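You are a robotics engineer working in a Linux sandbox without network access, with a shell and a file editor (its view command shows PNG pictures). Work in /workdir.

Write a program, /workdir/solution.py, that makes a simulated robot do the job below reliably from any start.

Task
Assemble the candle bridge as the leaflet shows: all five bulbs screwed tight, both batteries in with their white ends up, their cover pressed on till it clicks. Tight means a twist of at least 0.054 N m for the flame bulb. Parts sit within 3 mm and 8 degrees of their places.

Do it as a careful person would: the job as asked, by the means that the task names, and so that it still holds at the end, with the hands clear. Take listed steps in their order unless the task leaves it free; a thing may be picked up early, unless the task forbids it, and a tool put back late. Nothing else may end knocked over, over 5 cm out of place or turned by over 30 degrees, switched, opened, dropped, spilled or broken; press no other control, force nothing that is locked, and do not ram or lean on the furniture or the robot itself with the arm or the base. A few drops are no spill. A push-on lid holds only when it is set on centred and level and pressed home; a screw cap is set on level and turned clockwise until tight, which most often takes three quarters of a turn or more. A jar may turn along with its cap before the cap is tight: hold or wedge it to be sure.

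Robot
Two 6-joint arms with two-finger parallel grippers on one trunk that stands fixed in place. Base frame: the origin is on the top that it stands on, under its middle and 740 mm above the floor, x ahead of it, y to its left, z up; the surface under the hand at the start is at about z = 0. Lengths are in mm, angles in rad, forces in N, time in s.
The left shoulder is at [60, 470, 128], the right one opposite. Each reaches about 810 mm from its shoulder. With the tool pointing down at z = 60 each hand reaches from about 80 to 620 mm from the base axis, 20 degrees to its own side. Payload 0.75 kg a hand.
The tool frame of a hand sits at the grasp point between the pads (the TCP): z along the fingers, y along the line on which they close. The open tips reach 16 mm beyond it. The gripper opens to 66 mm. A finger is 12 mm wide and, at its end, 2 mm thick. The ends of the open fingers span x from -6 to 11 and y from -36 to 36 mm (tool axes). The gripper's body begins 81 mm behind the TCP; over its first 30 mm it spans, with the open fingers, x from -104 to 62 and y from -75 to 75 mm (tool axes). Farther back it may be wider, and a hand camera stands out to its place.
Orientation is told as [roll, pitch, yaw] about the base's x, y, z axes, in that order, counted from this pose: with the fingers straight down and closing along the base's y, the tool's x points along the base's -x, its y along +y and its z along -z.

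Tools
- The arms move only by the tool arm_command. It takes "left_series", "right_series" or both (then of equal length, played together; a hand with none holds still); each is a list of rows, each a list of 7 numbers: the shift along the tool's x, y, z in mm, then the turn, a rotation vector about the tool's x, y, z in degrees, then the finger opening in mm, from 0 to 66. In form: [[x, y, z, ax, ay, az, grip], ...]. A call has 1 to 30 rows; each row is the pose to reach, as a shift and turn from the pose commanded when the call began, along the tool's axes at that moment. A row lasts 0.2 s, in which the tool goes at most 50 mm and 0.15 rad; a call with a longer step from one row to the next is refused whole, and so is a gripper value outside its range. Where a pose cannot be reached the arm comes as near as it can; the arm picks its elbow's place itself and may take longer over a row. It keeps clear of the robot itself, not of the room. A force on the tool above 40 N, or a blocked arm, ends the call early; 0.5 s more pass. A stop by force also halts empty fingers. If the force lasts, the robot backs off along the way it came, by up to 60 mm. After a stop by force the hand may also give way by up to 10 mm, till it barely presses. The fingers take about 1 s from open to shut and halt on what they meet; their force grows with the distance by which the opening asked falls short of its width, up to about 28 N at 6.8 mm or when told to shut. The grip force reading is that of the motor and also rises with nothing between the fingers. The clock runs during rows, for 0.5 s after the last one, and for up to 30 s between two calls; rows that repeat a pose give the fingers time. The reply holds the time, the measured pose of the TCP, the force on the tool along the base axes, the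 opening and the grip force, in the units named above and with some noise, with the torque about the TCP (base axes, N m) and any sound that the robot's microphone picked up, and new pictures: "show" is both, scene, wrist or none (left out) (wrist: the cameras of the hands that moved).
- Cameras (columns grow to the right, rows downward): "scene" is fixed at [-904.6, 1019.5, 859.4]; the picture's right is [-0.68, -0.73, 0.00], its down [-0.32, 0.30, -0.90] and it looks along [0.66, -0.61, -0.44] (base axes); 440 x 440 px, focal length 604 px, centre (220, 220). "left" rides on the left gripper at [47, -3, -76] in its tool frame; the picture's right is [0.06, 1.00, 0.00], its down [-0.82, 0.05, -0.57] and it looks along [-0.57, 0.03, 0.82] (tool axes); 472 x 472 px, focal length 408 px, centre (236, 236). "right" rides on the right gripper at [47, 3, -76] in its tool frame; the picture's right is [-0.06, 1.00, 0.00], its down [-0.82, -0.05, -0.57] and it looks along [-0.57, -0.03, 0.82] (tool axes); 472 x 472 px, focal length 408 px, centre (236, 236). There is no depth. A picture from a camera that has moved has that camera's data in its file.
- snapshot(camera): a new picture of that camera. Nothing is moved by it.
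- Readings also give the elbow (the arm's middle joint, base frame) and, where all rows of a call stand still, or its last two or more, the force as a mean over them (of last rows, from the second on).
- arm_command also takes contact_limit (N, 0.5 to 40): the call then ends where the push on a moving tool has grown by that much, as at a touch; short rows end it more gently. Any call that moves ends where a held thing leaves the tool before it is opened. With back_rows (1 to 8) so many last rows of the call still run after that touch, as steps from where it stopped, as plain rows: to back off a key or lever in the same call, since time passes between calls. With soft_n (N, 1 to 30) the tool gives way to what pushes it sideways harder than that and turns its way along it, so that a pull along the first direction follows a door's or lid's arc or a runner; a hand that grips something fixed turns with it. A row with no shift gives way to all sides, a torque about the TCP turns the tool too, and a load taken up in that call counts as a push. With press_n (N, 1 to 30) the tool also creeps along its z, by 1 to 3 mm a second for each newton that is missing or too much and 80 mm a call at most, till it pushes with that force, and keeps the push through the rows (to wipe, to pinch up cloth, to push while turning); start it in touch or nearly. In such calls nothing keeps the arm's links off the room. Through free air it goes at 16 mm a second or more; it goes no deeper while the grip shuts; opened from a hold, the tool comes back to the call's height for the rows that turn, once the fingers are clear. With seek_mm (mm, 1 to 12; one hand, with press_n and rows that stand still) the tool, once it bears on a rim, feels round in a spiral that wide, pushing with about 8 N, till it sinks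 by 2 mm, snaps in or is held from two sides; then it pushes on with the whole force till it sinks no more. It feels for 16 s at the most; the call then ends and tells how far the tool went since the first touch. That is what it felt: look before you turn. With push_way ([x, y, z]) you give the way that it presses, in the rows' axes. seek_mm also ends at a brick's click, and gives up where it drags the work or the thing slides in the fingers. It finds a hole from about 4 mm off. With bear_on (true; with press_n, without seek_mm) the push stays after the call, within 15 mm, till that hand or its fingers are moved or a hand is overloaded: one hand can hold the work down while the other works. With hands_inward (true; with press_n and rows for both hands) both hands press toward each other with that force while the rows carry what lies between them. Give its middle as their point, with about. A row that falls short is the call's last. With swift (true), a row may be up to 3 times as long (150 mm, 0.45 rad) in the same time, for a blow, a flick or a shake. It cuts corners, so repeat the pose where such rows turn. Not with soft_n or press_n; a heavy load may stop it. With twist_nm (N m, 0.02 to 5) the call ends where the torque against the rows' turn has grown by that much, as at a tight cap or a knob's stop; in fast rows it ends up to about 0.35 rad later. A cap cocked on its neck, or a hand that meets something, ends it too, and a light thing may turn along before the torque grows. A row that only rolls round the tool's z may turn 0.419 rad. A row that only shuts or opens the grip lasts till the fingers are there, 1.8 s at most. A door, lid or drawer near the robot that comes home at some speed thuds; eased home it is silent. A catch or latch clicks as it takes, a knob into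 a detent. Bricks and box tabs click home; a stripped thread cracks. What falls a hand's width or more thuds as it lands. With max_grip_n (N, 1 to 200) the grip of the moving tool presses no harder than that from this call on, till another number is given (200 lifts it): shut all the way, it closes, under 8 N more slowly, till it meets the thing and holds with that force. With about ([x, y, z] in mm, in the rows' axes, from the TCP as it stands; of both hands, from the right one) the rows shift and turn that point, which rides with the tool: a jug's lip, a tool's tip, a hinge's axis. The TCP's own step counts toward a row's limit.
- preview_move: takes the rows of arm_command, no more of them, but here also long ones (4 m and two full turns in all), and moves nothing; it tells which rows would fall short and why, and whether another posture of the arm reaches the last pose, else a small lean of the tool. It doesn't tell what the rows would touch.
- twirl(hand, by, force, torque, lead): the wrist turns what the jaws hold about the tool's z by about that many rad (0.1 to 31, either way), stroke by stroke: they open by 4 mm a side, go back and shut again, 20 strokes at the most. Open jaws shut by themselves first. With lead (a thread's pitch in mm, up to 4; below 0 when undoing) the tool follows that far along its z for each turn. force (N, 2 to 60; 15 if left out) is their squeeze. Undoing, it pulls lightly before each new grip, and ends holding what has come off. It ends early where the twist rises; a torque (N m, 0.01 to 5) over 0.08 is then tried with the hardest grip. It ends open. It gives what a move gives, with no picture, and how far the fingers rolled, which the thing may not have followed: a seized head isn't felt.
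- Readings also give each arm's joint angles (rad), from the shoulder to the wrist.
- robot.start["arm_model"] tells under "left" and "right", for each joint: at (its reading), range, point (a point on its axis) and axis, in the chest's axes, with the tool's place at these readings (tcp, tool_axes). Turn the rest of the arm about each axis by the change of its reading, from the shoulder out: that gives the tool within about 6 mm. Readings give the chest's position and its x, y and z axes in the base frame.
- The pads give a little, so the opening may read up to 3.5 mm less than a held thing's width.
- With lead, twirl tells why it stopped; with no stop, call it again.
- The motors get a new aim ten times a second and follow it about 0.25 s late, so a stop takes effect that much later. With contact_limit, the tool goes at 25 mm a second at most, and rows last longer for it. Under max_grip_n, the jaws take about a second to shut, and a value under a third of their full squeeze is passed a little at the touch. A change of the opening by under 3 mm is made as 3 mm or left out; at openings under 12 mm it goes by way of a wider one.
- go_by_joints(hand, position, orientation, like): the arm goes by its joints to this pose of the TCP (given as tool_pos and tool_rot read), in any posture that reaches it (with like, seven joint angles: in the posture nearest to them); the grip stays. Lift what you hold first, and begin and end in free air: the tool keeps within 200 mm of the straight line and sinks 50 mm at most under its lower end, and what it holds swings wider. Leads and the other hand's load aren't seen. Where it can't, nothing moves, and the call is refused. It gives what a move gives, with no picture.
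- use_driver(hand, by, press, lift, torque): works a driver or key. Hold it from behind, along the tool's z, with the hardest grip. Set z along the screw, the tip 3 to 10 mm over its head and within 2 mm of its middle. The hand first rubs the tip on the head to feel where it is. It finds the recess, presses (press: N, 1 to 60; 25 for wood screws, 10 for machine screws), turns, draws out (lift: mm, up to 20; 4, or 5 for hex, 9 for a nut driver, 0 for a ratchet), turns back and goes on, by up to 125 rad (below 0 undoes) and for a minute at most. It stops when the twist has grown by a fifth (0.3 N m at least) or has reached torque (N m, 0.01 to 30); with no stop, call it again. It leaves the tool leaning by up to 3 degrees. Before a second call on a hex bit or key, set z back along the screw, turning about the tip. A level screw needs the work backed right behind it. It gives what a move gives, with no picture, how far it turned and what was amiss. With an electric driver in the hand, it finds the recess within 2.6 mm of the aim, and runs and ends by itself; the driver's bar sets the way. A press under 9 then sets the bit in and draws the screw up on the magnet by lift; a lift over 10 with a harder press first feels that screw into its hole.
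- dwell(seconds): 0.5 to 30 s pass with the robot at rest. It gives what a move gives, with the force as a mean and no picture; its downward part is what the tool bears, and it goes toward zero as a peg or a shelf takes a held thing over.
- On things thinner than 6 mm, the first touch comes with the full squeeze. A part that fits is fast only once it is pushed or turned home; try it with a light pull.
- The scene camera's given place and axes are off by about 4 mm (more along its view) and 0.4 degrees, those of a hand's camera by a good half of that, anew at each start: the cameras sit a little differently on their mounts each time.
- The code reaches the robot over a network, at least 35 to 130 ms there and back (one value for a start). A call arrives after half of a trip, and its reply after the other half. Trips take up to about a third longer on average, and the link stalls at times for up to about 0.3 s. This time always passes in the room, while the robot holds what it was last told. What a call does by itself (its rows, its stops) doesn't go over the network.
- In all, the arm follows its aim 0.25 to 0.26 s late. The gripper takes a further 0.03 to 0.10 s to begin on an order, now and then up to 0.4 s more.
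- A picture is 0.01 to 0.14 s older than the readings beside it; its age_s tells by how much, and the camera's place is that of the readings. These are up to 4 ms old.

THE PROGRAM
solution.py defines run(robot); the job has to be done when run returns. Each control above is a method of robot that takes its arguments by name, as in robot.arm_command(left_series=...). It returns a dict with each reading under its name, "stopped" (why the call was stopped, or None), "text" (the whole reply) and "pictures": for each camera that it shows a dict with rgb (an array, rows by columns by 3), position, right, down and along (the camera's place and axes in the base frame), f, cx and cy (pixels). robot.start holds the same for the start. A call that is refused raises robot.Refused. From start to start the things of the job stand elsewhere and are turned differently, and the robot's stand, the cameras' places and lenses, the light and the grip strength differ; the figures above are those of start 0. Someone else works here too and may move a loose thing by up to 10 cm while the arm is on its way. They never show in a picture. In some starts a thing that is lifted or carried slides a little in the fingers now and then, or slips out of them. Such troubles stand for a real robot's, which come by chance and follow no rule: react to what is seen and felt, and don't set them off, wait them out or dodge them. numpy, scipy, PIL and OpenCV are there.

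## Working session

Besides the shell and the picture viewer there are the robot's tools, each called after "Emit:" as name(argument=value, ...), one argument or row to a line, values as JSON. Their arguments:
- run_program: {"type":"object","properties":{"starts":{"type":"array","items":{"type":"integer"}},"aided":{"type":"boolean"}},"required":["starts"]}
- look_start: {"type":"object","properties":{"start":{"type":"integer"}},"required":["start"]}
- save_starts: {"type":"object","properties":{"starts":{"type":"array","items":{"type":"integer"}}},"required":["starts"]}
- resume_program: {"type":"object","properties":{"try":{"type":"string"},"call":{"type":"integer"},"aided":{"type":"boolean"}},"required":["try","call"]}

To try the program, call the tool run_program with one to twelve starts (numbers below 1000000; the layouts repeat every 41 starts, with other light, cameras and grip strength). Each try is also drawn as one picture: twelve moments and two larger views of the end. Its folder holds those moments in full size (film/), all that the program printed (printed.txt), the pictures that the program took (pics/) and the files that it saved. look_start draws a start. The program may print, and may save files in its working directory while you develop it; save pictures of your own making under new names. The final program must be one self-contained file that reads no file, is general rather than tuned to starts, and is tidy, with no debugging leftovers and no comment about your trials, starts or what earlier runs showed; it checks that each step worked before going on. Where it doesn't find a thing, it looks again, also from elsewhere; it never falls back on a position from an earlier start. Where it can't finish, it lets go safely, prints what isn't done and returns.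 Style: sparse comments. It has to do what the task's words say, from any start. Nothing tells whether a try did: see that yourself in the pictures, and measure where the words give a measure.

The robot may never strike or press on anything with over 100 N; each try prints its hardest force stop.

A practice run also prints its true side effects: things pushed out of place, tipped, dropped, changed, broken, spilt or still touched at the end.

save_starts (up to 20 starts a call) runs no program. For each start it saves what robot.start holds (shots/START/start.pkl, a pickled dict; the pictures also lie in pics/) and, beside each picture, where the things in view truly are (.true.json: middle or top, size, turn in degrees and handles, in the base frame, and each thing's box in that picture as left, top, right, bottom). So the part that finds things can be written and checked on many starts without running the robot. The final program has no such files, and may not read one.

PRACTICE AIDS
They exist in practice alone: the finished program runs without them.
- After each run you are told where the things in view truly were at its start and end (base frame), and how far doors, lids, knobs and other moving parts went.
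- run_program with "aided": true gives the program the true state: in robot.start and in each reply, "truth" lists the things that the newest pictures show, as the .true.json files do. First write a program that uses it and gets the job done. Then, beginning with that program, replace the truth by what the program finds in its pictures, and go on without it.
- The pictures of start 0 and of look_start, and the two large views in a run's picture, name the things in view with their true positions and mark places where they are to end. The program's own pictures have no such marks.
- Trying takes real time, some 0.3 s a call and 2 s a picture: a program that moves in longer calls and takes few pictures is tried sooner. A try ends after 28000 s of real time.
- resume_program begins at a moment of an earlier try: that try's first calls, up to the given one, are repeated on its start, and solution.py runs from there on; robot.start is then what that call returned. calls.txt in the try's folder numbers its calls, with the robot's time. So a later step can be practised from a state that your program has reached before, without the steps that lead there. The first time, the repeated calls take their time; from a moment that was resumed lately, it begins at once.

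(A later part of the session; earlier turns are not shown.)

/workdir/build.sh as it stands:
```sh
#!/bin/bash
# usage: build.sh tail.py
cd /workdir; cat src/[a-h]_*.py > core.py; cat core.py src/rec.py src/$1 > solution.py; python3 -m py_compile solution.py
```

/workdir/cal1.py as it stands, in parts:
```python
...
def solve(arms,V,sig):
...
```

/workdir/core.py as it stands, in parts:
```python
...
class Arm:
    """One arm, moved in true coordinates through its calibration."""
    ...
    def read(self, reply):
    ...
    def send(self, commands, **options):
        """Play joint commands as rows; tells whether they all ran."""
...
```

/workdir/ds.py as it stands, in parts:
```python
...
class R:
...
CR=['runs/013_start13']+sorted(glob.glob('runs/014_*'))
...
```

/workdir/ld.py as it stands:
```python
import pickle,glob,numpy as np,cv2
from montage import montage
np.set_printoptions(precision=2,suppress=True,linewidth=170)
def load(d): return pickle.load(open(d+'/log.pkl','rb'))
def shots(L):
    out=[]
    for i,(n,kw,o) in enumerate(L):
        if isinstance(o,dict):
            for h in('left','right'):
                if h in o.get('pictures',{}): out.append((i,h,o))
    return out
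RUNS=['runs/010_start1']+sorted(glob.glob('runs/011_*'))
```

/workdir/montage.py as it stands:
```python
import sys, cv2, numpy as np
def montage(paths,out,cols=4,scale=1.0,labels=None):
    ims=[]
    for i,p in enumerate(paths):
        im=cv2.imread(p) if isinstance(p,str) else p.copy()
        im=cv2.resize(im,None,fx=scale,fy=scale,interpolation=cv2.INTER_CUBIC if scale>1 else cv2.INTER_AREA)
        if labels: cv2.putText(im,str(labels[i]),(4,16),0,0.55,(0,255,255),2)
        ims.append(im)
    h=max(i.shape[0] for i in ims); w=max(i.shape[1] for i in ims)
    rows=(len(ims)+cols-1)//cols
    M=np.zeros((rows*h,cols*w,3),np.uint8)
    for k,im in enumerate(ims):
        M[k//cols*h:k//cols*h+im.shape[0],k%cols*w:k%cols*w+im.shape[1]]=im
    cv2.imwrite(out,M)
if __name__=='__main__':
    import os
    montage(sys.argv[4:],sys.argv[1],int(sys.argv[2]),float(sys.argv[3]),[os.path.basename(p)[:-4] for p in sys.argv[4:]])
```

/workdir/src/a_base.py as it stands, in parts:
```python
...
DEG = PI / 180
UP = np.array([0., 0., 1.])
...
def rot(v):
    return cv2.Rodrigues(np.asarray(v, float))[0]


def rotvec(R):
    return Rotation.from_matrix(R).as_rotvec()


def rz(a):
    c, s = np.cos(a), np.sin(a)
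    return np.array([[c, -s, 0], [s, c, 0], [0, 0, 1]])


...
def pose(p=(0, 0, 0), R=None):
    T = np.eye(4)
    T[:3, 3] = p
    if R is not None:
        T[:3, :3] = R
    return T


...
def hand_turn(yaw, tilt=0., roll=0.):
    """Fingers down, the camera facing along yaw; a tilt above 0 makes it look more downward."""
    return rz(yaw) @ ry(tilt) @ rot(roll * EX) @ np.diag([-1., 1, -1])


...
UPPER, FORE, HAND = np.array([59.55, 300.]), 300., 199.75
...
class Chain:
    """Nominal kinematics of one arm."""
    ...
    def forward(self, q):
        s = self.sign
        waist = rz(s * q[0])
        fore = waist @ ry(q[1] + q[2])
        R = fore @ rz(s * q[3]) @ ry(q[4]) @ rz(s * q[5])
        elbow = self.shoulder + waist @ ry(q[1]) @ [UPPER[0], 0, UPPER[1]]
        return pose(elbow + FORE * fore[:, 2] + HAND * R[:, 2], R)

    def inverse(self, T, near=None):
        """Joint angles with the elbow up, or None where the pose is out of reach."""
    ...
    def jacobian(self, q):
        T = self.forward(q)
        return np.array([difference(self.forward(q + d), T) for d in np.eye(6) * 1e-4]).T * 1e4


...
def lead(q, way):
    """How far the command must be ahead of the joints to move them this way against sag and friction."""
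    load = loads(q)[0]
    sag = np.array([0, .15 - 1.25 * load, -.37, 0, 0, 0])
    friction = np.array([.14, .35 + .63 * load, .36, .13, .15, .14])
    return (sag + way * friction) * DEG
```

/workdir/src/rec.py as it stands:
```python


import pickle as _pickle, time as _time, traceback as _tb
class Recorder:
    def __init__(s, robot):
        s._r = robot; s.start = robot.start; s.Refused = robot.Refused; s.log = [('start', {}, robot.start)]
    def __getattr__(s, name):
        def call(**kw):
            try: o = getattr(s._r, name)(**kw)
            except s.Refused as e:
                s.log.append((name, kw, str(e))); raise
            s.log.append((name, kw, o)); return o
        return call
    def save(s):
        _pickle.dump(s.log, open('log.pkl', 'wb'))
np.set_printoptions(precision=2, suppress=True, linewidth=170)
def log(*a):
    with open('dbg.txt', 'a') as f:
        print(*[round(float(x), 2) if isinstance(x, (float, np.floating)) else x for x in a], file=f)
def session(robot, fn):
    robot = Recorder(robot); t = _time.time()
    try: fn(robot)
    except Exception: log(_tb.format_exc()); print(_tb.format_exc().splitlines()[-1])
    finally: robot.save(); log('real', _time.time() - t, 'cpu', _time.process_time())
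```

```bash
cd /workdir && cut -c1-260 runs/015_start4/dbg.txt
```

```text
calibration 14 1.56 [np.float64(0.9546347089725065), np.float64(0.971006010713381)] [334.66  10.93]
[2, 1, 5, 5, 5]
haul left [334.66  10.93] 165.41 -> [237.24 -26.02] -165.0 height 6.0
    bridge 0.85 569 [ 0.79  0.11  0.72  0.12 -0.24 -0.1 ]
    settle 3 [-0.54 -0.21 -0.66  0.09  0.05  0.12]
    grip 51.8
    carried True [-0.23  1.58 -5.53  0.01 -0.    0.  ] 51.8 None
    bridge 0.86 570 [-1.03  1.53  0.28  0.24 -0.13 -0.04]
SLOT battery None call 43
  pick battery right [ 502.97 -371.24   32.62] lean 0 cost 2.09 score 0.87 [-0.66 -0.25  0.44  0.1  -0.14  2.47]
    settle 1 [-0.41 -0.08  0.25  0.01 -0.09 -0.04]
    settle 0 [ 0.59 -0.08 -0.16  0.01 -0.09 -0.06]
    grip 12.6 17.0 None
    load 0.86 66 [-1.17  0.03 -0.85 -0.16  0.11  0.05]
    bridge 0.84 207 [-0.33 -1.07 -0.02 -0.28  0.11  0.26]
    settle 4 [ 0.53 -0.3  -1.04 -0.08 -0.2  -0.25]
    down 27 [-0.49  0.38  0.74  0.23  0.1  -0.1 ] [2.  5.  6.3] 12.6 None []
    down 13.0 [-0.23  0.73  1.68  0.33 -0.03 -0.09] [0.6 3.7 5.8] 12.6 None []
    down 0 [ 0.46  0.55  1.55  0.24 -0.18 -0.02] [1.3 4.3 5.9] 12.6 None []
    down -2 [ 0.15  0.6   1.24  0.23 -0.17  0.  ] [2.5 3.  5.7] 12.6 None []
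SLOT battery None call 66
  pick battery right [ 404.69 -201.6    33.36] lean 0 cost 2.37 score 0.86 [-0.03 -0.29 -0.13  0.24 -0.05 -3.52]
    settle 1 [-0.3  -0.32 -0.46 -0.15  0.26 -0.06]
    settle 0 [ 0.31 -0.07  0.56  0.07 -0.06 -0.17]
    grip 13.2 17.0 None
    load 0.91 66 [-1.45  0.04 -0.95 -0.23 -0.12 -0.02]
    bridge 0.88 186 [-0.62 -0.04 -0.03 -0.03  0.01 -0.06]
    settle 4 [ 0.21 -0.24 -0.02 -0.24  0.01  0.08]
    down 27 [ 0.19 -0.34  1.06  0.14 -0.19 -0.02] [2.4 4.4 6.1] 13.2 None []
    down 13.0 [-0.29 -0.01  1.87  0.3  -0.1   0.08] [1.7 4.9 6.7] 13.2 None []
    down 0 [ 0.31  0.1   1.2  -0.08  0.11 -0.05] [0.9 4.3 5.5] 13.2 None []
    down -2 [ 0.15  0.15  0.63 -0.15  0.13 -0.17] [1.6 4.2 6. ] 13.2 None []
SLOT cover None call 87
  pick cover right [ 507.42 -298.2    21.81] lean 0 cost 3.58 score 0.51 [-0.06 -0.03 -0.02  0.02 -0.88  0.16]
    settle 4 [-0.13 -0.23 -0.13  0.02  0.06 -0.09]
    settle 0 [-0.    0.29  0.05  0.02  0.16 -0.08]
    grip 54.3 26.7 None
    load 0.86 172 [ 0.13  0.01 -1.98  0.61 -0.62  0.16]
    bridge 0.76 512 [ 0.17  0.7   0.06  0.01  0.03 -0.07]
    settle 4 [ 0.36  0.18  0.18  0.21 -0.16 -0.07]
    down 22 [ 0.11  0.69  1.    0.23 -0.   -0.07] [0.4 3.5 5.9] 54.3 None []
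    down 10.5 [ 0.3   0.54  1.16  0.46 -0.07 -0.13] [1.5 4.1 5.3] 54.3 None []
    down 0 [ 0.13  1.76  5.06  0.83 -0.18  0.04] [ 5.7 13.5 15.4] 54.6 None []
press [ 0.04  3.04  1.    0.03 -0.01  0.  ] [ 2.8  3.9 30.4] None []
SLOT collar 0 call 113
  pick collar left [353.48 222.07  15.31] lean 10 cost 5.6 score 0.81 [ 0.31  0.32  0.04  0.01 -0.02  3.15]
    settle 1 [-0.08 -0.44 -0.78 -0.06 -0.21  0.11]
    settle 0 [ 0.16  0.4  -0.35 -0.02 -0.03 -0.03]
    grip 37.5 15.4 None
    load 0.69 234 [-0.41  0.16 -2.02 -0.09  1.36 -0.17]
    bridge 0.80 151 [-0.08 -0.92 -0.73  0.05 -0.12  0.17]
    settle 4 [-0.29 -0.28  1.94 -0.18  0.   -0.15]
    down 57 [-0.57 -0.38  1.8  -0.33  0.06 -0.12] [ 17.5 -29.3   4.3] 37.8 None []
    down 28.0 [ 0.57 -0.52  3.31 -0.24 -0.04 -0.24] [ 1.8 -3.8  5.5] 37.8 None []
SLOT sleeve 0 call 133
  pick sleeve left [498.23 276.76  33.26] lean -10 cost 2.53 score 0.86 [-0.03  0.03  0.11 -0.13  0.02 -0.25]
    settle 1 [ 0.46  0.11  1.06 -0.11 -0.12  0.12]
    settle 0 [-0.15  0.35 -0.94 -0.1  -0.04  0.03]
    grip 21.0 11.7 None
    load 0.63 157 [ 1.68 -0.   -5.71  0.16 -4.41  0.22]
    bridge 0.86 218 [ 0.11  0.66  1.02 -0.05 -0.   -0.19]
    settle 4 [ 0.78 -0.33 -1.79 -0.17 -0.19 -0.11]
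    down 44.2 [-0.44 -0.01  1.31  0.14 -0.07  0.08] [ 12.5 -23.    5.3] 21.0 None []
    down 21.6 [-0.5  -0.63 11.06 -0.81 -0.51  0.02] [ 13.2 -24.3   9.8] 21.0 None []
SLOT bulb 0 call 152
  pick bulb right [ 385.53 -376.92   33.26] lean 0 cost 1.86 score 0.85 [-0.04 -0.03  0.06  0.02  0.07  4.66]
    settle 1 [-0.22  0.21  0.41 -0.12  0.17 -0.14]
    settle 0 [-0.06  0.02  0.06 -0.06 -0.02 -0.15]
    grip 17.6 15.0 None
    load 0.82 58 [-0.3  -0.01 -0.73 -0.13 -0.13  0.01]
    bridge 0.62 212 [ 0.39 -1.71 -0.56  0.24  0.13  0.38]
    settle 4 [ 0.32  0.47  2.34  0.27 -0.36  0.08]
    down 3.8 [-0.53 -0.22  1.59 -0.02 -0.18  0.01] [18.2 24.8  5. ] 17.6 None []
    down 1.4 [-0.52 -0.18  3.86  0.22 -0.06 -0.09] [ 2.1  3.2 10.7] 17.6 None []
    settle 4 [ 0.31 -0.84 -0.52 -0.16 -0.09 -0.26]
twirl [ 0.14 -2.4  -1.24  0.02 -0.02  3.13] 65.8 the force on the tool changed by as much as was asked; the commanded pose is now the measured one ['stopped: the force on the tool changed by as much as was asked; the commanded pose is now the measured one', 'f
twirl [ 0.87 -4.85 -7.99  0.05 -0.03  3.12] 48.7 None ['fingers rolled: 3.735', 'strokes: 7'] 483.1 ['stopped', 'text', 'clock', 'chest position', 'chest axes', 'fingers rolled', 'strokes', 'truth', 'pictures']
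twirl [ 3.84 -8.59 22.49  0.06 -0.02  3.12] 65.8 the force on the tool changed by as much as was asked; the commanded pose is now the measured one ['stopped: the force on the tool changed by as much as was asked; the commanded pose is now the measured one', 'f
Traceback (most recent call last):
  File "solution.py", line 1430, in session
    try: fn(robot)
         ~~^^^^^^^
  File "solution.py", line 1454, in job
    s.release(plan); w.seated[slot] = slot.pose
    ~~~~~~~~~^^^^^^
  File "solution.py", line 1380, in release
    arm.move(raised(arm.tool, rise), 6, rest=1, show='wrist')
    ~~~~~~~~^^^^^^^^^^^^^^^^^^^^^^^^^^^^^^^^^^^^^^^^^^^^^^^^^
  File "solution.py", line 668, in move
    raise Trouble('out of reach')
<run_path>.Trouble: out of reach

real 338.87 cpu 56.86
```

View /workdir/runs/015_start4/film.png

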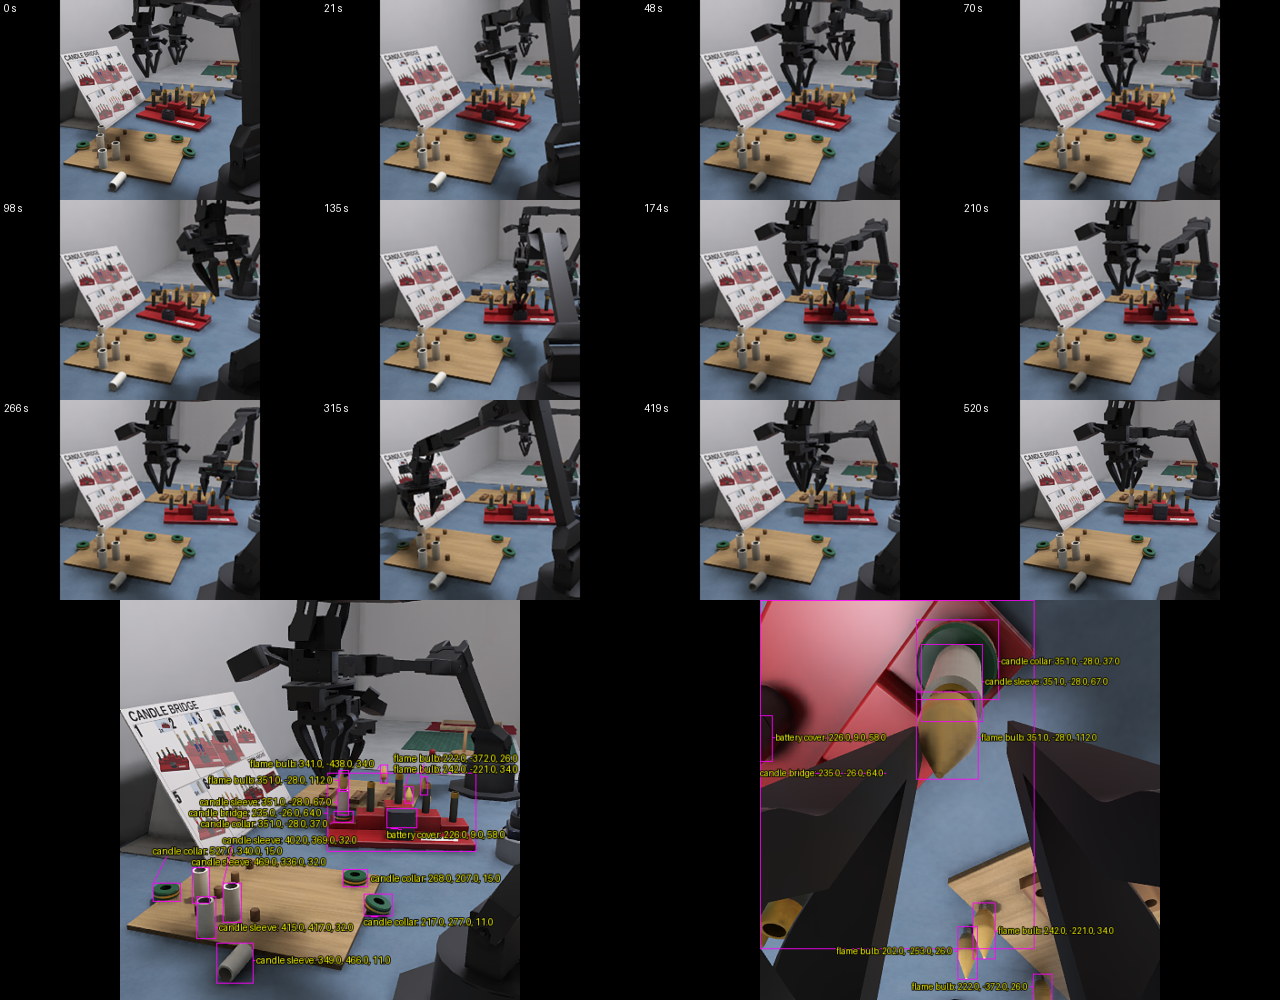

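```bash
cd /workdir && cat > t.py <<'E'
from ld import *
L=load('runs/015_start4')
for i,(n,kw,o) in enumerate(L):
    if n=='twirl' or 'press_n' in kw or i in(107,108,174):
        print(i,n,{k:v for k,v in kw.items() if 'series' not in k},[l[:230] for l in o['text'].splitlines() if not l.startswith(('left','chest','right_el'))])
S=[s for s in shots(L) if s[0]>43]
montage([o['pictures'][h]['rgb'][...,::-1] for i,h,o in S if i not in range(66,87)][:16],'v/a.png',6,.56,[i for i,h,o in S if i not in range(66,87)])
E
python3 t.py
```

```text
107 arm_command {'show': 'none'} ['clock: 252.1', 'right_tool_pos: [228.1, 2.4, 78.7]', 'right_tool_rot: [-0.043, 0.019, -1.321]', 'right_force: [1.5, 4.1, 5.3]', 'right_ft_torque: [-0.3, 0.19, -0.01]', 'right_grip_width: 54.3', 'right_finger_force: 27.0', 'right_joint angles: [1.211, 0.567, 0.0, 1.241, 0.049, 1.342, 2.519]', "right joints allow a turn about the tool's z of: [0.524, -5.585]"]
108 arm_command {'show': 'none'} ['clock: 253.4', 'right_tool_pos: [228.0, 3.7, 72.1]', 'right_tool_rot: [-0.04, 0.024, -1.319]', 'right_force: [5.7, 13.5, 15.4]', 'right_ft_torque: [-0.5, 0.3, 0.07]', 'right_grip_width: 54.6', 'right_finger_force: 27.3', 'right_joint angles: [1.211, 0.572, 0.0, 1.255, 0.049, 1.316, 2.517]', "right joints allow a turn about the tool's z of: [0.524, -5.585]"]
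109 arm_command {'show': 'none', 'press_n': 24} ['clock: 255.6', 'right_tool_pos: [228.0, 4.9, 67.9]', 'right_tool_rot: [-0.03, 0.042, -1.321]', 'right_force: [2.8, 3.9, 30.4]', 'right_mean force: [3.42, 7.35, 24.51]', 'right_ft_torque: [-0.68, 0.76, 0.06]', 'right_grip_width: 54.9', 'right_finger_force: 27.0', 'right_joint angles: [1.211, 0.567, 0.0, 1.279, 0.051, 1.279, 2.517]', "right joints allow a turn about the tool's z of: [0.524, -5.585]"]
174 arm_command {'show': 'none'} ['clock: 378.2', 'right_tool_pos: [351.3, -30.3, 115.4]', 'right_tool_rot: [0.052, 0.023, 1.048]', 'right_force: [8.5, 14.0, -0.4]', 'right_ft_torque: [-0.01, -0.16, -0.06]', 'right_grip_width: 27.7', 'right_finger_force: 0.1', 'right_joint angles: [0.967, 0.67, 0.0, 0.937, 0.051, 1.562, -0.084]', "right joints allow a turn about the tool's z of: [3.142, -2.967]"]
175 twirl {'hand': 'right', 'by': 12.0, 'torque': 0.085, 'lead': 1.5, 'force': 15} ['clock: 419.1', 'right_tool_pos: [351.6, -33.4, 113.8]', 'right_tool_rot: [-0.066, -0.021, -2.109]', 'right_force: [-9.8, -14.3, -5.7]', 'right_ft_torque: [0.16, -0.29, -0.03]', 'right_grip_width: 65.8', 'right_finger_force: 0.0', 'right_joint angles: [0.956, 0.658, 0.0, 0.965, 0.065, 1.545, 3.061]', 'stopped: the force on the tool changed by as much as was asked; the commanded pose is now the measured one', 'fingers rolled: 2.793', 'strokes: 2']
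176 twirl {'hand': 'right', 'by': 12.0, 'torque': 0.085, 'lead': 1.5, 'force': 15} ['clock: 483.1', 'right_tool_pos: [352.5, -35.7, 107.3]', 'right_tool_rot: [-0.086, -0.028, -2.115]', 'right_force: [9.7, 13.2, 3.0]', 'right_mean force: [8.36, 12.82, 3.52]', 'right_ft_torque: [-0.21, 0.31, 0.07]', 'right_grip_width: 48.7', 'right_finger_force: 0.1', 'right_joint angles: [0.946, 0.658, 0.0, 0.986, 0.084, 1.529, 3.058]', 'fingers rolled: 3.735', 'strokes: 7']
177 twirl {'hand': 'right', 'by': 12.0, 'torque': 0.085, 'lead': 1.5, 'force': 15} ['clock: 517.5', 'right_tool_pos: [355.4, -39.4, 137.9]', 'right_tool_rot: [-0.089, -0.037, -2.112]', 'right_force: [-10.0, -12.7, -6.8]', 'right_ft_torque: [0.23, -0.31, -0.01]', 'right_grip_width: 65.8', 'right_finger_force: 0.2', 'right_joint angles: [0.937, 0.658, 0.0, 0.887, 0.086, 1.641, 3.053]', 'stopped: the force on the tool changed by as much as was asked; the commanded pose is now the measured one', 'fingers rolled: 0.0', 'strokes: 0']
```

View /workdir/v/a.png

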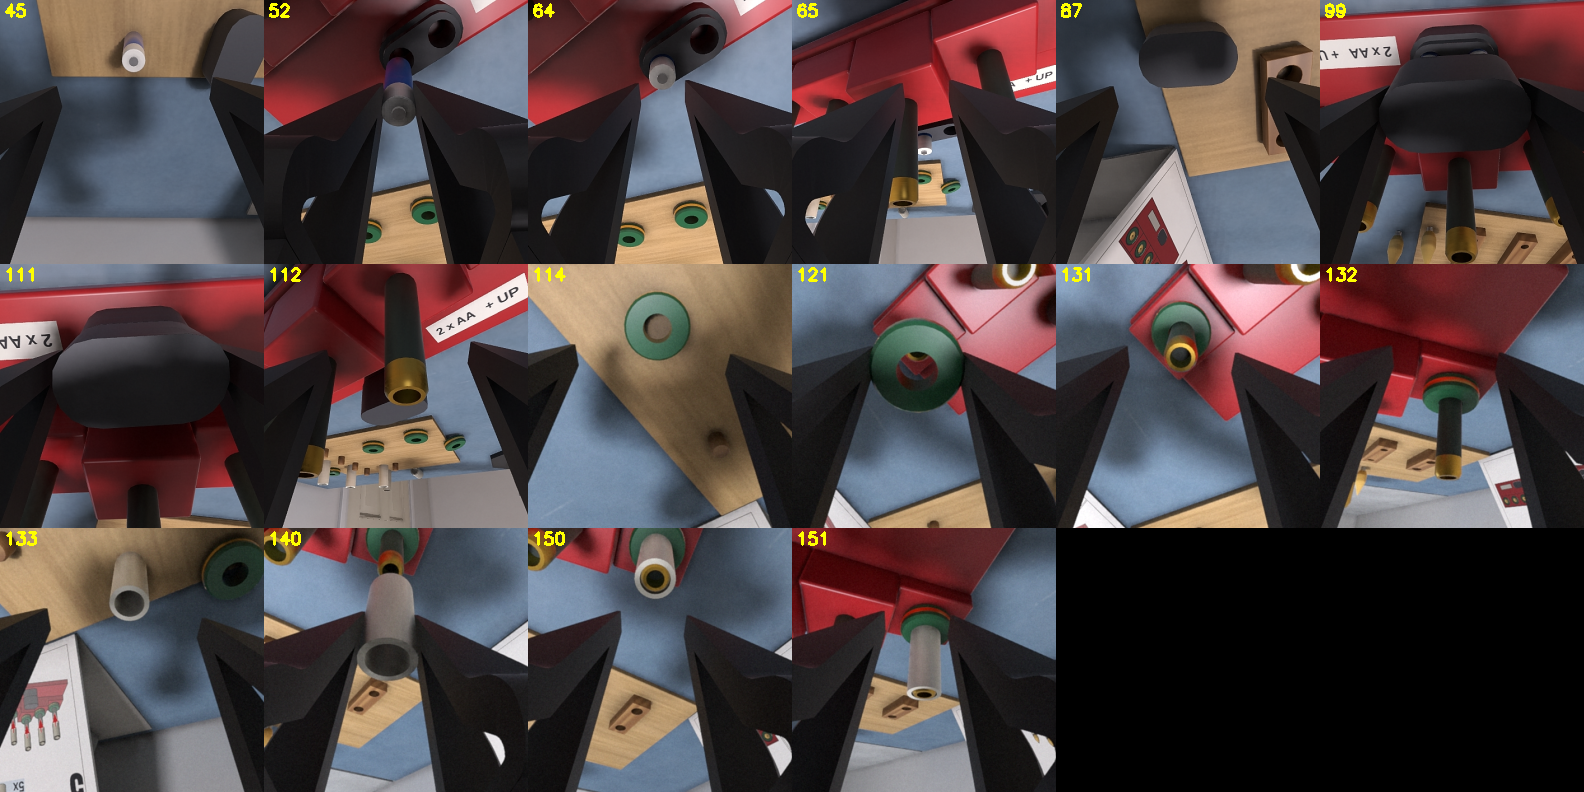

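```bash
cd /workdir && cat > t.py <<'E'
from ds import *
d='runs/015_start4'; L=load(d)
for i in list(range(104,113))+list(range(134,150)):
    n,kw,o=L[i]; h='right' if i<113 else 'left'; r=kw[h+'_series']
    print(i,len(r),np.array(r[-1])[[0,1,2,6]],o[h+'_tool_pos'],o[h+'_grip_width'],[t['centre'] for t in o.get('truth',[]) if t['name']==('battery cover' if i<113 else 'candle sleeve')][:1] if o['pictures'] else '')
print(open(d+'/calls.txt').read().splitlines()[110],L[111][2]['clock'])
ims=[L[i][2]['pictures'][h]['rgb'][...,::-1] for i,h in((99,'right'),(111,'right'),(140,'left'))]
montage(ims,'v/a.png',3,1)
E
python3 t.py
```

```text
104 2 [ -0.7   -1.7  -15.36   0.  ] [228.1, 2.0, 97.9] 54.3 
105 2 [ 0.93 -0.31 17.15  0.  ] [227.3, 1.7, 97.0] 54.3 
106 5 [-3.09  1.45 11.47  0.  ] [227.8, 2.5, 90.1] 54.3 
107 4 [-0.06  0.41 11.5   0.  ] [228.1, 2.4, 78.7] 54.3 
108 4 [ 0.22 -0.04 10.52  0.  ] [228.0, 3.7, 72.1] 54.6 
109 8 [0. 0. 0. 0.] [228.0, 4.9, 67.9] 54.9 
110 2 [ 0.   0.   0.  61.4] [228.0, 2.3, 47.4] 60.8 
111 8 [  3.64   0.86 -39.1   61.4 ] [227.2, 0.9, 61.1] 60.8 []
112 28 [-64.95 -50.15 -15.68  61.4 ] [195.9, -70.5, 100.1] 60.8 []
134 5 [ 9.88 -1.76 48.67 36.1 ] [497.4, 275.6, 75.1] 36.1 
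135 3 [ 0.74 -2.65  7.45 36.1 ] [498.1, 275.1, 67.4] 36.1 
136 1 [ 0.3  -1.47  1.79 36.1 ] [497.4, 274.4, 64.4] 36.1 
137 6 [-0.06  1.   14.99 36.1 ] [500.2, 272.6, 50.6] 36.1 
138 2 [0. 0. 0. 0.] [499.2, 273.4, 48.8] 21.0 
139 6 [-11.67   3.04 -43.13   0.  ] [498.5, 274.0, 71.2] 21.0 
140 14 [ -45.45 -334.91  -87.79    0.  ] [351.4, -31.4, 155.2] 21.0 [[469.0, 336.0, 32.0]]
141 10 [ 4.67 -1.63 42.49  0.  ] [352.9, -34.9, 123.6] 21.0 
142 3 [ -1.77   2.07 -28.66   0.  ] [352.6, -35.1, 126.1] 21.0 
143 1 [-0.52  1.44 -4.97  0.  ] [353.4, -35.4, 133.7] 21.0 
144 2 [ 3.05 -3.31 23.56  0.  ] [353.6, -35.2, 132.2] 21.0 
145 2 [ -0.55  -0.38 -20.23   0.  ] [352.5, -34.2, 129.9] 21.0 
146 2 [ 0.98  1.62 20.15  0.  ] [352.1, -34.6, 132.9] 21.0 
147 6 [ -0.9    0.94 -11.45   0.  ] [352.4, -34.9, 124.4] 21.0 
148 7 [ 2.84 -1.49 22.43  0.  ] [352.3, -35.5, 111.7] 21.0 
149 2 [ 0.   0.   0.  28.1] [353.1, -36.0, 107.1] 28.0 
111 258.9 s arm_command 258.9
```

View /workdir/v/a.png

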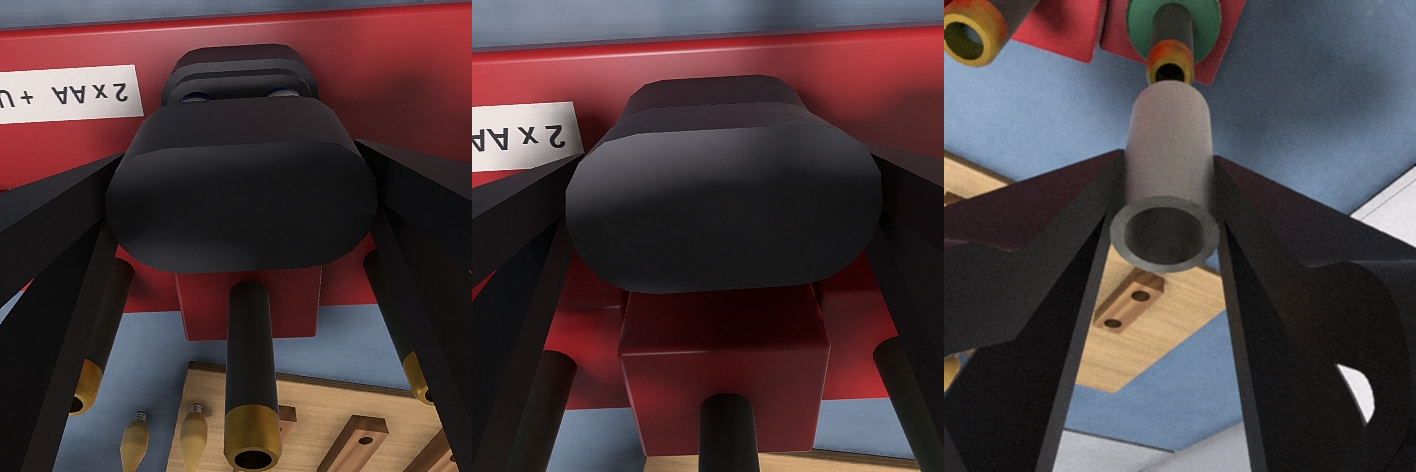

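```bash
cd /workdir && cat > lag.py <<'E'
from ds import *
def lags(d,stop=None):
    L=load(d); out=[]
    for h in('left','right'):
        a=Arm(R(L[0][2]),h); C=None
        for i,(n,kw,o) in enumerate(L[1:stop],1):
            if n!='arm_command':
                if kw.get('hand')==h: break
                continue
            if h+'_series' not in kw: continue
            if o['stopped'] or 'press_n' in kw: break
            if C is None: C=a.chain.forward(a.command); qc=a.command
            q0=a.q.copy(); seq=[qc]
            for r in kw[h+'_series']:
                T=C@pose(r[:3],rot(np.array(r[3:6])*DEG)); seq.append(a.chain.inverse(T,seq[-1]))
                if seq[-1] is None: break
            if seq[-1] is None: break
            C=T; qc=seq[-1]; a.read(o); seq=np.array(seq); rest=sum(np.allclose(s,qc,atol=1e-7) for s in seq[1:])-1
            S=seq[:len(seq)-rest]; last=S[-1]-S[max(len(S)-3,0)]; fin=S[-1]-S[max(len(S)-2,0)]
            way=np.sign(last)*(np.sign(last)==np.sign(fin))*((abs(last)>.15*DEG)&(np.sign(a.q-q0)==np.sign(last))&(abs(a.q-q0)>.1*DEG))
            mono=np.array([(np.diff(S[-6:,j])*way[j]>=-1e-5).all() for j in range(6)])
            out.append((h,i,a.q.copy(),(qc-a.q)/DEG,way*mono,abs(fin)/DEG,rest,a.width,a.chain.forward(a.q)))
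    return out
if __name__=='__main__':
  data={d:lags(d) for d in CR+['runs/015_start4']}; pickle.dump(data,open('lag.pkl','wb'))
E
python3 lag.py; cat > lag1.py <<'E'
from ds import *
data=pickle.load(open('lag.pkl','rb'))
def feats(h,q,T):
    s=-1 if h=='left' else 1; r=rz(s*q[0])[:,0]
    up=UPPER@[np.cos(q[1]),np.sin(q[1])]/300; fo=np.sin(q[1]+q[2]); return up,fo,T[:3,2]@r,T[:3,0]@r
for j in range(6):
    rows=[(k,h,w[j],lag[j],v[j],rest,*feats(h,q,T)) for k,d in enumerate(data) for h,i,q,lag,w,v,rest,wd,T in data[d] if w[j]]
    g=np.array([2*r[0]+(r[1]=='right') for r in rows]); w,y,v,rest,up,fo,hz,hx=np.array([r[2:] for r in rows]).T; one=np.ones_like(y)
    F=dict(c=one,w=w)
    if j==1: F.update(up=up,fo=fo,hz=hz,wup=w*up,wfo=w*fo,whz=w*hz)
    if j==2: F.update(fo=fo,hz=hz,wfo=w*fo,whz=w*hz)
    if j==4: F.update(hz=hz,hx=hx,whz=w*abs(hz))
    F.update(wv=w*np.minimum(v,3),wr=w*(rest>0))
    A=np.array(list(F.values())).T; W=np.ones(len(y))
    for _ in range(10): c=np.linalg.lstsq(A*W[:,None],y*W,rcond=None)[0]; r=y-A@c; W=1/np.sqrt(1+(r/(1.5*np.median(abs(r))*2))**2)
    print('J%d'%(j+1),len(y),{k:round(float(x),3) for k,x in zip(F,c)},'mad %.3f'%(1.48*np.median(abs(r))))
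    print('   fric by arm',np.array([np.median((r*w)[g==k]) for k in range(16)])); print('   sag by arm ',np.array([(np.median(r[(g==k)&(w>0)])+np.median(r[(g==k)&(w<0)]))/2 for k in range(16)]))
E
python3 lag1.py
```

```text
J1 319 {'c': -0.008, 'w': 0.257, 'wv': 0.072, 'wr': -0.127} mad 0.155
   fric by arm [ 0.03  0.01 -0.02 -0.04  0.02 -0.02 -0.03 -0.02  0.03  0.02 -0.01  0.09  0.03  0.05  0.05 -0.05]
   sag by arm  [ 0.03 -0.03  0.05  0.07 -0.07  0.04  0.07 -0.02  0.05 -0.11  0.03 -0.   -0.06  0.08  0.05 -0.03]
J2 380 {'c': -0.302, 'w': 0.583, 'up': -1.086, 'fo': -0.736, 'hz': -0.271, 'wup': 0.619, 'wfo': 0.247, 'whz': -0.095, 'wv': 0.034, 'wr': -0.094} mad 0.194
   fric by arm [-0.06 -0.04 -0.06  0.05  0.    0.08  0.07  0.01  0.04 -0.07  0.03 -0.   -0.06 -0.03  0.02  0.03]
   sag by arm  [-0.04 -0.    0.05  0.03 -0.07  0.   -0.02  0.   -0.13  0.02  0.11  0.03 -0.07  0.11 -0.07  0.08]
J3 397 {'c': -0.18, 'w': 0.395, 'fo': -0.213, 'hz': 0.101, 'wfo': -0.018, 'whz': -0.155, 'wv': 0.071, 'wr': -0.019} mad 0.247
   fric by arm [-0.02  0.12  0.02  0.12 -0.05  0.   -0.02 -0.01  0.1  -0.11  0.06 -0.08 -0.1  -0.11  0.   -0.03]
   sag by arm  [ 0.13 -0.07 -0.11  0.    0.16  0.01 -0.03  0.04  0.1  -0.04  0.03 -0.08  0.1  -0.05  0.04 -0.09]
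J4 250 {'c': 0.016, 'w': 0.043, 'wv': 0.104, 'wr': 0.141} mad 0.227
   fric by arm [-0.1  -0.09  0.05 -0.    0.01 -0.01 -0.03 -0.01 -0.02  0.13 -0.02  0.04 -0.04 -0.06  0.12 -0.03]
   sag by arm  [ 0.14  0.01 -0.03 -0.04 -0.01 -0.04 -0.09  0.01  0.11  0.21 -0.15  0.06 -0.04 -0.12 -0.15  0.04]
J5 417 {'c': 0.046, 'w': 0.202, 'hz': -0.322, 'hx': 0.087, 'whz': -0.201, 'wv': 0.081, 'wr': -0.063} mad 0.226
   fric by arm [-0.05  0.    0.07  0.01 -0.08  0.02 -0.01 -0.06  0.03  0.04  0.02  0.04  0.09 -0.   -0.04  0.01]
   sag by arm  [-0.09 -0.06  0.13 -0.05 -0.08  0.03  0.08 -0.06  0.1  -0.04 -0.01  0.1  -0.04  0.03  0.05 -0.06]
J6 335 {'c': -0.031, 'w': 0.174, 'wv': 0.117, 'wr': -0.154} mad 0.255
   fric by arm [ 0.07  0.08 -0.11  0.09 -0.01  0.07  0.12 -0.05 -0.06  0.02  0.01  0.04  0.02 -0.1  -0.01 -0.06]
   sag by arm  [-0.03  0.07  0.01  0.   -0.11  0.09  0.11 -0.01  0.1  -0.14  0.05  0.11  0.03 -0.07  0.08 -0.07]
```

```bash
cd /workdir && cat > lag2.py <<'E'
from ds import *
data=pickle.load(open('lag.pkl','rb'))
names=[['c','w','wv','wr'],['c','w','up','fo','hz','wup','wfo','whz','wv','wr'],['c','w','fo','hz','wfo','whz','wv','wr'],['w','t4','wt4','wv','wr'],['c','w','t5','wt5','wv','wr'],['w','wv','wr']]
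def feats(h,q,T,w,v,rest):
    s=-1 if h=='left' else 1; r=rz(s*q[0])[:,0]; ch=Chain(h); J=ch.jacobian(q)
    up=UPPER@[np.cos(q[1]),np.sin(q[1])]/300; fo=np.sin(q[1]+q[2]); hz=T[:3,2]@r
    t4,t5=[np.cross(T[:3,2],-UP)@J[3:,j] for j in(3,4)]
    return lambda j:dict(c=1,w=w[j],up=up,fo=fo,hz=hz,wup=w[j]*up,wfo=w[j]*fo,whz=w[j]*hz,wv=w[j]*min(v[j],2),wr=w[j]*(rest>0),t4=t4,t5=t5,wt4=w[j]*abs(t4),wt5=w[j]*abs(t5)),J
off=np.cumsum([0]+[len(n) for n in names]); N=off[-1]; A=[];y=[];meta=[]
for k,d in enumerate(data):
    for h,i,q,lag,w,v,rest,wd,T in data[d]:
        g=2*k+(h=='right'); f,J=feats(h,q,T,w,v,rest); p=T[:3,3]
        M=np.eye(6); M[:3,3:]=-np.array([[0,-p[2],p[1]],[p[2],0,-p[0]],[-p[1],p[0],0]]); K=np.linalg.solve(J,M)/DEG
        for j in range(6):
            if w[j] and (h=='left' or d[-6:]!='start4' or i<109):
                a=np.zeros(N+96); F=f(j); a[off[j]:off[j+1]]=[F[n] for n in names[j]]; a[N+6*g:N+6*g+6]=-K[j]; A.append(a); y.append(lag[j]); meta.append((g,j,w[j],i))
A=np.array(A);y=np.array(y);meta=np.array(meta);W=np.ones(len(y))
for _ in range(15): c=np.linalg.lstsq(A*W[:,None],y*W,rcond=None)[0]; r=y-A@c; W=1/np.sqrt(1+(r/.06)**2)
for j in range(6):
    m=meta[:,1]==j; print('J%d'%(j+1),{n:round(float(x),3) for n,x in zip(names[j],c[off[j]:])},'mad %.3f'%(1.48*np.median(abs(r[m]))),'p90 %.2f'%np.percentile(abs(r[m]),90))
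    print('   fric by arm',np.array([np.median((r*meta[:,2])[m&(meta[:,0]==g)]) for g in range(16)]))
for k,d in list(enumerate(data))[:3]:
    L=load(d)
    for g,h in enumerate(('left','right')):
        a=Arm(R(L[0][2]),h); x=c[N+12*k+6*g:][:6]; C=pose(x[:3],rot(x[3:]))@a.chain.forward(a.command)
        print(h,C[:3,3],rotvec(C[:3,:3]@hand_turn(0).T)/DEG,'meas',L[0][2][h+'_tool_pos'],np.array(L[0][2][h+'_tool_rot'])/DEG,'lag0',(a.chain.inverse(C)-a.q)/DEG)
E
python3 lag2.py
```

```text
J1 {'c': -817.7, 'w': 0.148, 'wv': 0.043, 'wr': -0.031} mad 0.121 p90 0.33
   fric by arm [-0.01  0.04 -0.   -0.01  0.01 -0.   -0.03 -0.03 -0.02  0.01 -0.    0.03 -0.01  0.01  0.01 -0.04]
J2 {'c': 0.046, 'w': 0.111, 'up': -1.131, 'fo': -0.767, 'hz': -0.04, 'wup': 0.599, 'wfo': 0.701, 'whz': -0.031, 'wv': 0.064, 'wr': -0.056} mad 0.150 p90 0.35
   fric by arm [ 0.   -0.03 -0.06  0.02  0.02  0.02  0.03 -0.01  0.01 -0.07  0.    0.01 -0.11  0.01  0.01 -0.01]
J3 {'c': 0.226, 'w': 0.516, 'fo': -0.683, 'hz': 0.082, 'wfo': -0.141, 'whz': -0.272, 'wv': 0.08, 'wr': -0.052} mad 0.243 p90 0.57
   fric by arm [ 0.01  0.13  0.01  0.02 -0.03  0.02  0.   -0.01  0.03 -0.12  0.07 -0.08 -0.09 -0.04  0.03  0.01]
J4 {'w': 0.107, 't4': -0.231, 'wt4': 0.389, 'wv': -0.017, 'wr': 0.019} mad 0.105 p90 0.29
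   fric by arm [-0.01 -0.03  0.   -0.    0.01  0.04 -0.01  0.02 -0.01 -0.   -0.07  0.02 -0.01 -0.01  0.02  0.01]
J5 {'c': 0.051, 'w': 0.218, 't5': -0.229, 'wt5': 0.112, 'wv': 0.093, 'wr': -0.122} mad 0.216 p90 0.39
   fric by arm [-0.03 -0.    0.08  0.01 -0.05  0.06  0.   -0.05 -0.06  0.   -0.01  0.08  0.06  0.05 -0.08 -0.02]
J6 {'w': 0.216, 'wv': 0.074, 'wr': -0.126} mad 0.220 p90 0.45
   fric by arm [ 0.01 -0.01 -0.08  0.1   0.    0.03  0.03 -0.02 -0.12  0.09 -0.    0.02  0.   -0.09  0.03 -0.01]Traceback (most recent call last):
  File "/workdir/lag2.py", line 26, in <module>
    print(h,C[:3,3],rotvec(C[:3,:3]@hand_turn(0).T)/DEG,'meas',L[0][2][h+'_tool_pos'],np.array(L[0][2][h+'_tool_rot'])/DEG,'lag0',(a.chain.inverse(C)-a.q)/DEG)
                                                                                                                                   ~~~~~~~~~~~~~~~~~~^~~~
TypeError: unsupported operand type(s) for -: 'NoneType' and 'float'
```

```bash
cd /workdir && cat > t.py <<'E'
from ds import *
data=pickle.load(open('lag.pkl','rb'))
for h,i,q,lag,w,v,rest,wd,T in data['runs/015_start4']:
    if h=='right' and 44<=i<78 or h=='left' and 119<=i<149:
        print(h[0],i,' '.join('%6.2f%s'%(l,'+-'[int(x<0)] if x else ' ') for l,x in zip(lag-lead(q,w)/DEG*abs(w),w)),'|',' '.join('%7.2f'%x for x in q/DEG),rest)
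E
python3 t.py
```

```text
l 119   0.10   -0.63   -0.15    0.03    0.03    0.11  |   41.31   22.09  100.67   -2.33   66.08    3.21 1
l 120   0.07   -0.52-   0.04-  -0.02    0.15+   0.28  |   41.36   19.72   99.32   -2.39   69.68    3.23 0
l 121   0.01+  -2.11    0.12   -0.12+  -0.30    0.08+ |   57.37   44.18   40.81    6.00   88.32  116.02 1
l 122   0.16   -0.72+   0.88-  -0.17-  -0.55    0.40  |   57.87   47.49   40.01    4.67   88.15  116.26 0
l 123   0.06   -1.20-   1.13+  -0.12   -0.69    0.19  |   57.96   46.52   40.93    4.41   87.64  116.60 0
l 124  -0.15   -0.70-   0.29+   0.03+  -0.15-  -0.22  |   57.90   45.49   42.09    4.59   87.08  116.51 0
l 125   0.03   -0.58   -0.36-  -0.16    0.44    0.10  |   57.84   45.52   41.92    4.90   87.01  116.06 0
l 126   0.17   -0.51+   0.26-  -0.10-  -0.14+   0.10+ |   57.86   46.31   40.63    4.49   87.89  116.51 0
l 127   0.18   -0.61-   0.08+   0.14    0.01-  -0.16  |   57.89   46.10   41.43    4.50   87.32  116.50 0
l 128   0.05   -3.16   -0.11+  -0.10    0.15-   0.13- |   57.88   45.62   43.18    4.85   85.70  116.02 0
l 129   0.11   -0.58+   0.64+  -0.23   -0.41-   0.10  |   57.83   46.07   47.60    4.79   80.94  115.19 0
l 130   0.12   -0.98   -0.05    0.06   -0.12    0.06  |   57.83   46.11   48.28    4.50   80.50  115.23 1
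l 131   0.07   -0.77    0.10-  -0.11   -0.20+   0.15+ |   57.79   45.74   41.88    4.51   87.20  115.91 1
l 132   0.17   -0.45    0.06+  -0.21   -0.13-   0.02  |   61.70   21.30   94.89   -3.77   39.58    1.41 1
l 133  -0.15-  -0.38-  -0.12-   0.20+   0.02+  -0.27- |   24.97   18.36   90.30   -2.30   60.38   -5.08 1
l 134  -0.11   -0.28+   0.03+   0.06   -0.08-  -0.31  |   24.57   20.96   91.78   -1.77   55.98   -5.63 0
l 135   0.22   -0.27+  -0.02+  -0.04-   0.13-   0.03  |   24.69   21.69   92.22   -2.07   54.82   -5.59 0
l 136   0.17   -0.37+  -0.07    0.14   -0.04    0.08  |   24.80   22.00   92.28   -2.08   54.75   -5.59 0
l 137  -0.06   -0.39+   0.17    0.20   -0.18-  -0.11  |   24.84   23.65   92.51   -2.12   52.80   -5.47 0
l 138  -0.00   -0.61   -0.16    0.09   -0.11    0.09  |   24.78   23.68   92.84   -2.01   52.58   -5.67 1
l 139   0.01   -0.52-  -0.14-  -0.01    0.08+   0.10  |   24.79   21.84   91.11   -2.03   56.33   -5.67 0
l 140   0.15+  -2.31    0.47   -0.22   -0.65    0.14+ |   60.98   40.46   43.29   -3.33   84.19   -0.56 1
l 141   0.12   -0.33+   0.15-  -0.14   -0.27+   0.04  |   61.02   49.26   32.45   -3.31   92.38   -0.41 0
l 142   0.06   -1.02-   0.53   -0.16   -0.69   -0.20  |   61.01   48.99   32.50   -3.20   92.32   -0.36 0
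l 143   0.08   -0.41-  -0.19+  -0.24-   0.21-   0.23- |   61.00   47.71   33.54   -3.31   91.34   -0.79 0
l 144   0.16   -0.56+   0.32-  -0.04    0.00+   0.25+ |   60.98   48.49   32.32   -3.33   92.28   -0.54 0
l 145   0.25   -0.27-  -0.47+   0.01    0.35-   0.42  |   61.02   48.09   33.50   -3.32   91.79   -0.54 0
l 146  -0.05   -0.54+   0.40-  -0.05   -0.50+   0.27  |   61.02   48.60   31.95   -3.20   92.93   -0.37 0
l 147  -0.04   -0.65-   0.88+  -0.13   -0.95-  -0.15  |   61.09   47.91   34.90   -3.41   90.51   -0.35 0
l 148  -0.11   -2.33    0.50+  -0.01   -0.68-  -0.10  |   61.09   46.07   40.88   -3.31   85.32   -0.37 0
r 45  -0.02-   0.05+  -0.33-   0.24   -0.11-  -0.30- |   11.49   21.68   81.27    2.57   78.58    7.61 1
r 46  -0.00    0.02+  -0.08+   0.33   -0.24   -0.29- |   11.50   23.17   84.90    2.55   73.08    4.72 0
r 47  -0.04   -0.06+  -0.06+   0.33   -0.09-  -0.22  |   11.50   23.60   85.75    2.57   72.10    4.70 0
r 48  -0.06   -0.42    0.12    0.23   -0.23-  -0.10  |   11.48   23.80   85.77    2.56   71.92    4.69 0
r 49  -0.00   -0.15+   0.07+   0.32   -0.32-  -0.14  |   11.50   24.71   87.46    2.57   69.31    4.70 0
r 50  -0.00   -0.37   -0.36    0.32   -0.06   -0.13  |   11.51   24.72   87.87    2.57   68.91    4.69 1
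r 51  -0.04   -0.11-  -0.43-   0.46    0.13+  -0.46  |   11.53   22.93   86.11    2.45   72.47    4.91 0
r 52   0.18   -1.06    0.15   -0.03   -0.45    0.08  |   68.16   35.16   59.79    2.51   86.96   -6.58 1
r 53   0.29   -0.75-   0.58+  -0.20   -0.56-   0.22  |   68.26   34.51   61.31    2.52   85.70   -6.50 0
r 54   0.34   -0.93   -0.13   -0.25   -0.16    0.31  |   68.30   34.50   62.64    2.48   84.57   -6.45 0
r 55   0.26   -0.87   -0.03-  -0.05   -0.19+   0.34  |   68.44   34.52   61.90    2.54   85.29   -6.40 0
r 56  -0.05   -0.85   -0.09+  -0.33   -0.25-   0.23  |   68.38   34.57   62.06    2.53   85.16   -6.25 0
r 57  -0.04   -1.08   -0.88    0.00   -0.26   -0.16  |   68.36   34.56   62.06    2.17   84.96   -6.25 0
r 58   0.11   -0.83   -0.70   -0.09+  -0.29+   0.13  |   68.34   34.58   61.81    2.73   85.29   -6.65 0
r 59   0.12   -0.69   -0.08+  -0.40   -0.14-   0.34  |   68.36   34.70   63.20    2.68   83.60   -6.28 0
r 60   0.08   -0.31+  -0.02+  -0.31   -0.14-   0.08  |   68.38   35.17   64.90    2.59   81.30   -6.26 0
r 61   0.05   -0.34+  -0.01+  -0.13   -0.15-   0.09  |   68.37   35.79   66.36    2.42   79.24   -6.30 0
r 62   0.01   -0.65   -0.04+   0.12   -0.12-   0.09  |   68.40   35.91   66.61    2.43   78.89   -6.29 0
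r 63   0.01   -0.71   -0.24    0.03   -0.05    0.07  |   68.39   35.96   66.80    2.52   78.67   -6.28 1
r 64   0.11   -0.17-  -0.55-  -0.11    0.25+   0.16  |   68.39   34.16   63.11    2.53   83.84   -6.20 1
r 65  -0.02   -0.18   -0.25+   0.05+   0.06-  -0.10- |   59.97    2.10  114.29   16.80   45.18  -34.99 1
r 66  -0.01-  -0.35+   0.04-   0.13-  -0.26+  -0.07+ |   37.01   18.64   85.99    2.60   77.13   -6.17 1
r 67  -0.14   -0.49+   0.20+   0.34   -0.44-   0.04  |   36.63   20.17   89.90    2.65   71.41   -2.76 0
r 68   0.04   -0.46    0.04+   0.24   -0.31-  -0.27  |   36.58   20.21   90.83    2.82   70.09   -2.67 0
r 69   0.12   -0.14+  -0.10    0.15-  -0.02-  -0.27  |   36.66   20.42   91.00    2.67   69.61   -2.79 0
r 70  -0.09   -0.20+  -0.11+   0.23   -0.03-  -0.01  |   36.67   21.81   92.30    2.69   67.30   -2.90 0
r 71  -0.03   -0.65   -0.19    0.17   -0.15    0.07  |   36.61   22.09   92.37    2.75   67.28   -2.97 1
r 72  -0.02   -0.34-  -0.28-   0.12   -0.04+  -0.10  |   36.59   20.40   90.29    2.78   71.38   -2.98 0
r 73   0.05   -0.57   -0.20   -0.05   -0.16    0.15  |   70.53   31.06   66.50    2.51   84.09   40.43 1
r 74   0.14   -0.58   -0.34+  -0.00    0.23-   0.42  |   70.78   31.27   67.63    2.50   83.09   40.53 0
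r 75  -0.06   -0.54   -0.30   -0.06   -0.03    0.40+ |   70.71   31.29   67.72    2.67   83.09   40.65 0
r 76  -0.02+  -0.62   -0.29    0.01-  -0.12    0.05  |   70.83   31.42   67.74    2.41   83.07   41.27 0
r 77  -0.20   -2.98   -0.34    0.04+  -0.15   -0.04- |   70.81   31.41   67.80    2.60   83.01   40.73 0
```

```bash
cd /workdir && cat > src/x_step.py <<'E'
def run(robot): session(robot, job)
def job(robot):
    a = Arm(robot, 'left')
    for q in ((15, 42, 42, 0, 92, 0), (10, 10, 100, 0, 70, 0)):
        q = np.array(q) * DEG; T = a.chain.forward(q)
        o = robot.go_by_joints(hand='left', position=T[:3, 3].tolist(), orientation=Rotation.from_matrix(T[:3, :3] @ hand_turn(0).T).as_euler('xyz').tolist())
        a.read(o); a.command = q.copy(); w = np.array([1, 1, -1, 1, 1, 1]) * DEG
        def show(tag): log('%-6s %5.1f' % (tag, a.reply['clock']), (a.command - q) / w, (a.q - q) / w)
        def wait(n, s=.5):
            for _ in range(n): a.read(robot.dwell(seconds=s)); show('wait')
        show('goto'); wait(1); wait(1, 3)
        a.send([q + w * k * .5 for k in range(1, 9)]); show('ramp'); wait(2); wait(1, 5)
        for k in range(12): a.send([a.command - w * (.25 if k < 8 else .5)]); show('back')
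        wait(1); wait(1, 3)
        a.send([a.command + w * 1.]); show('jump'); wait(2)
E
./build.sh x_step.py
```

```text
(no output)
```

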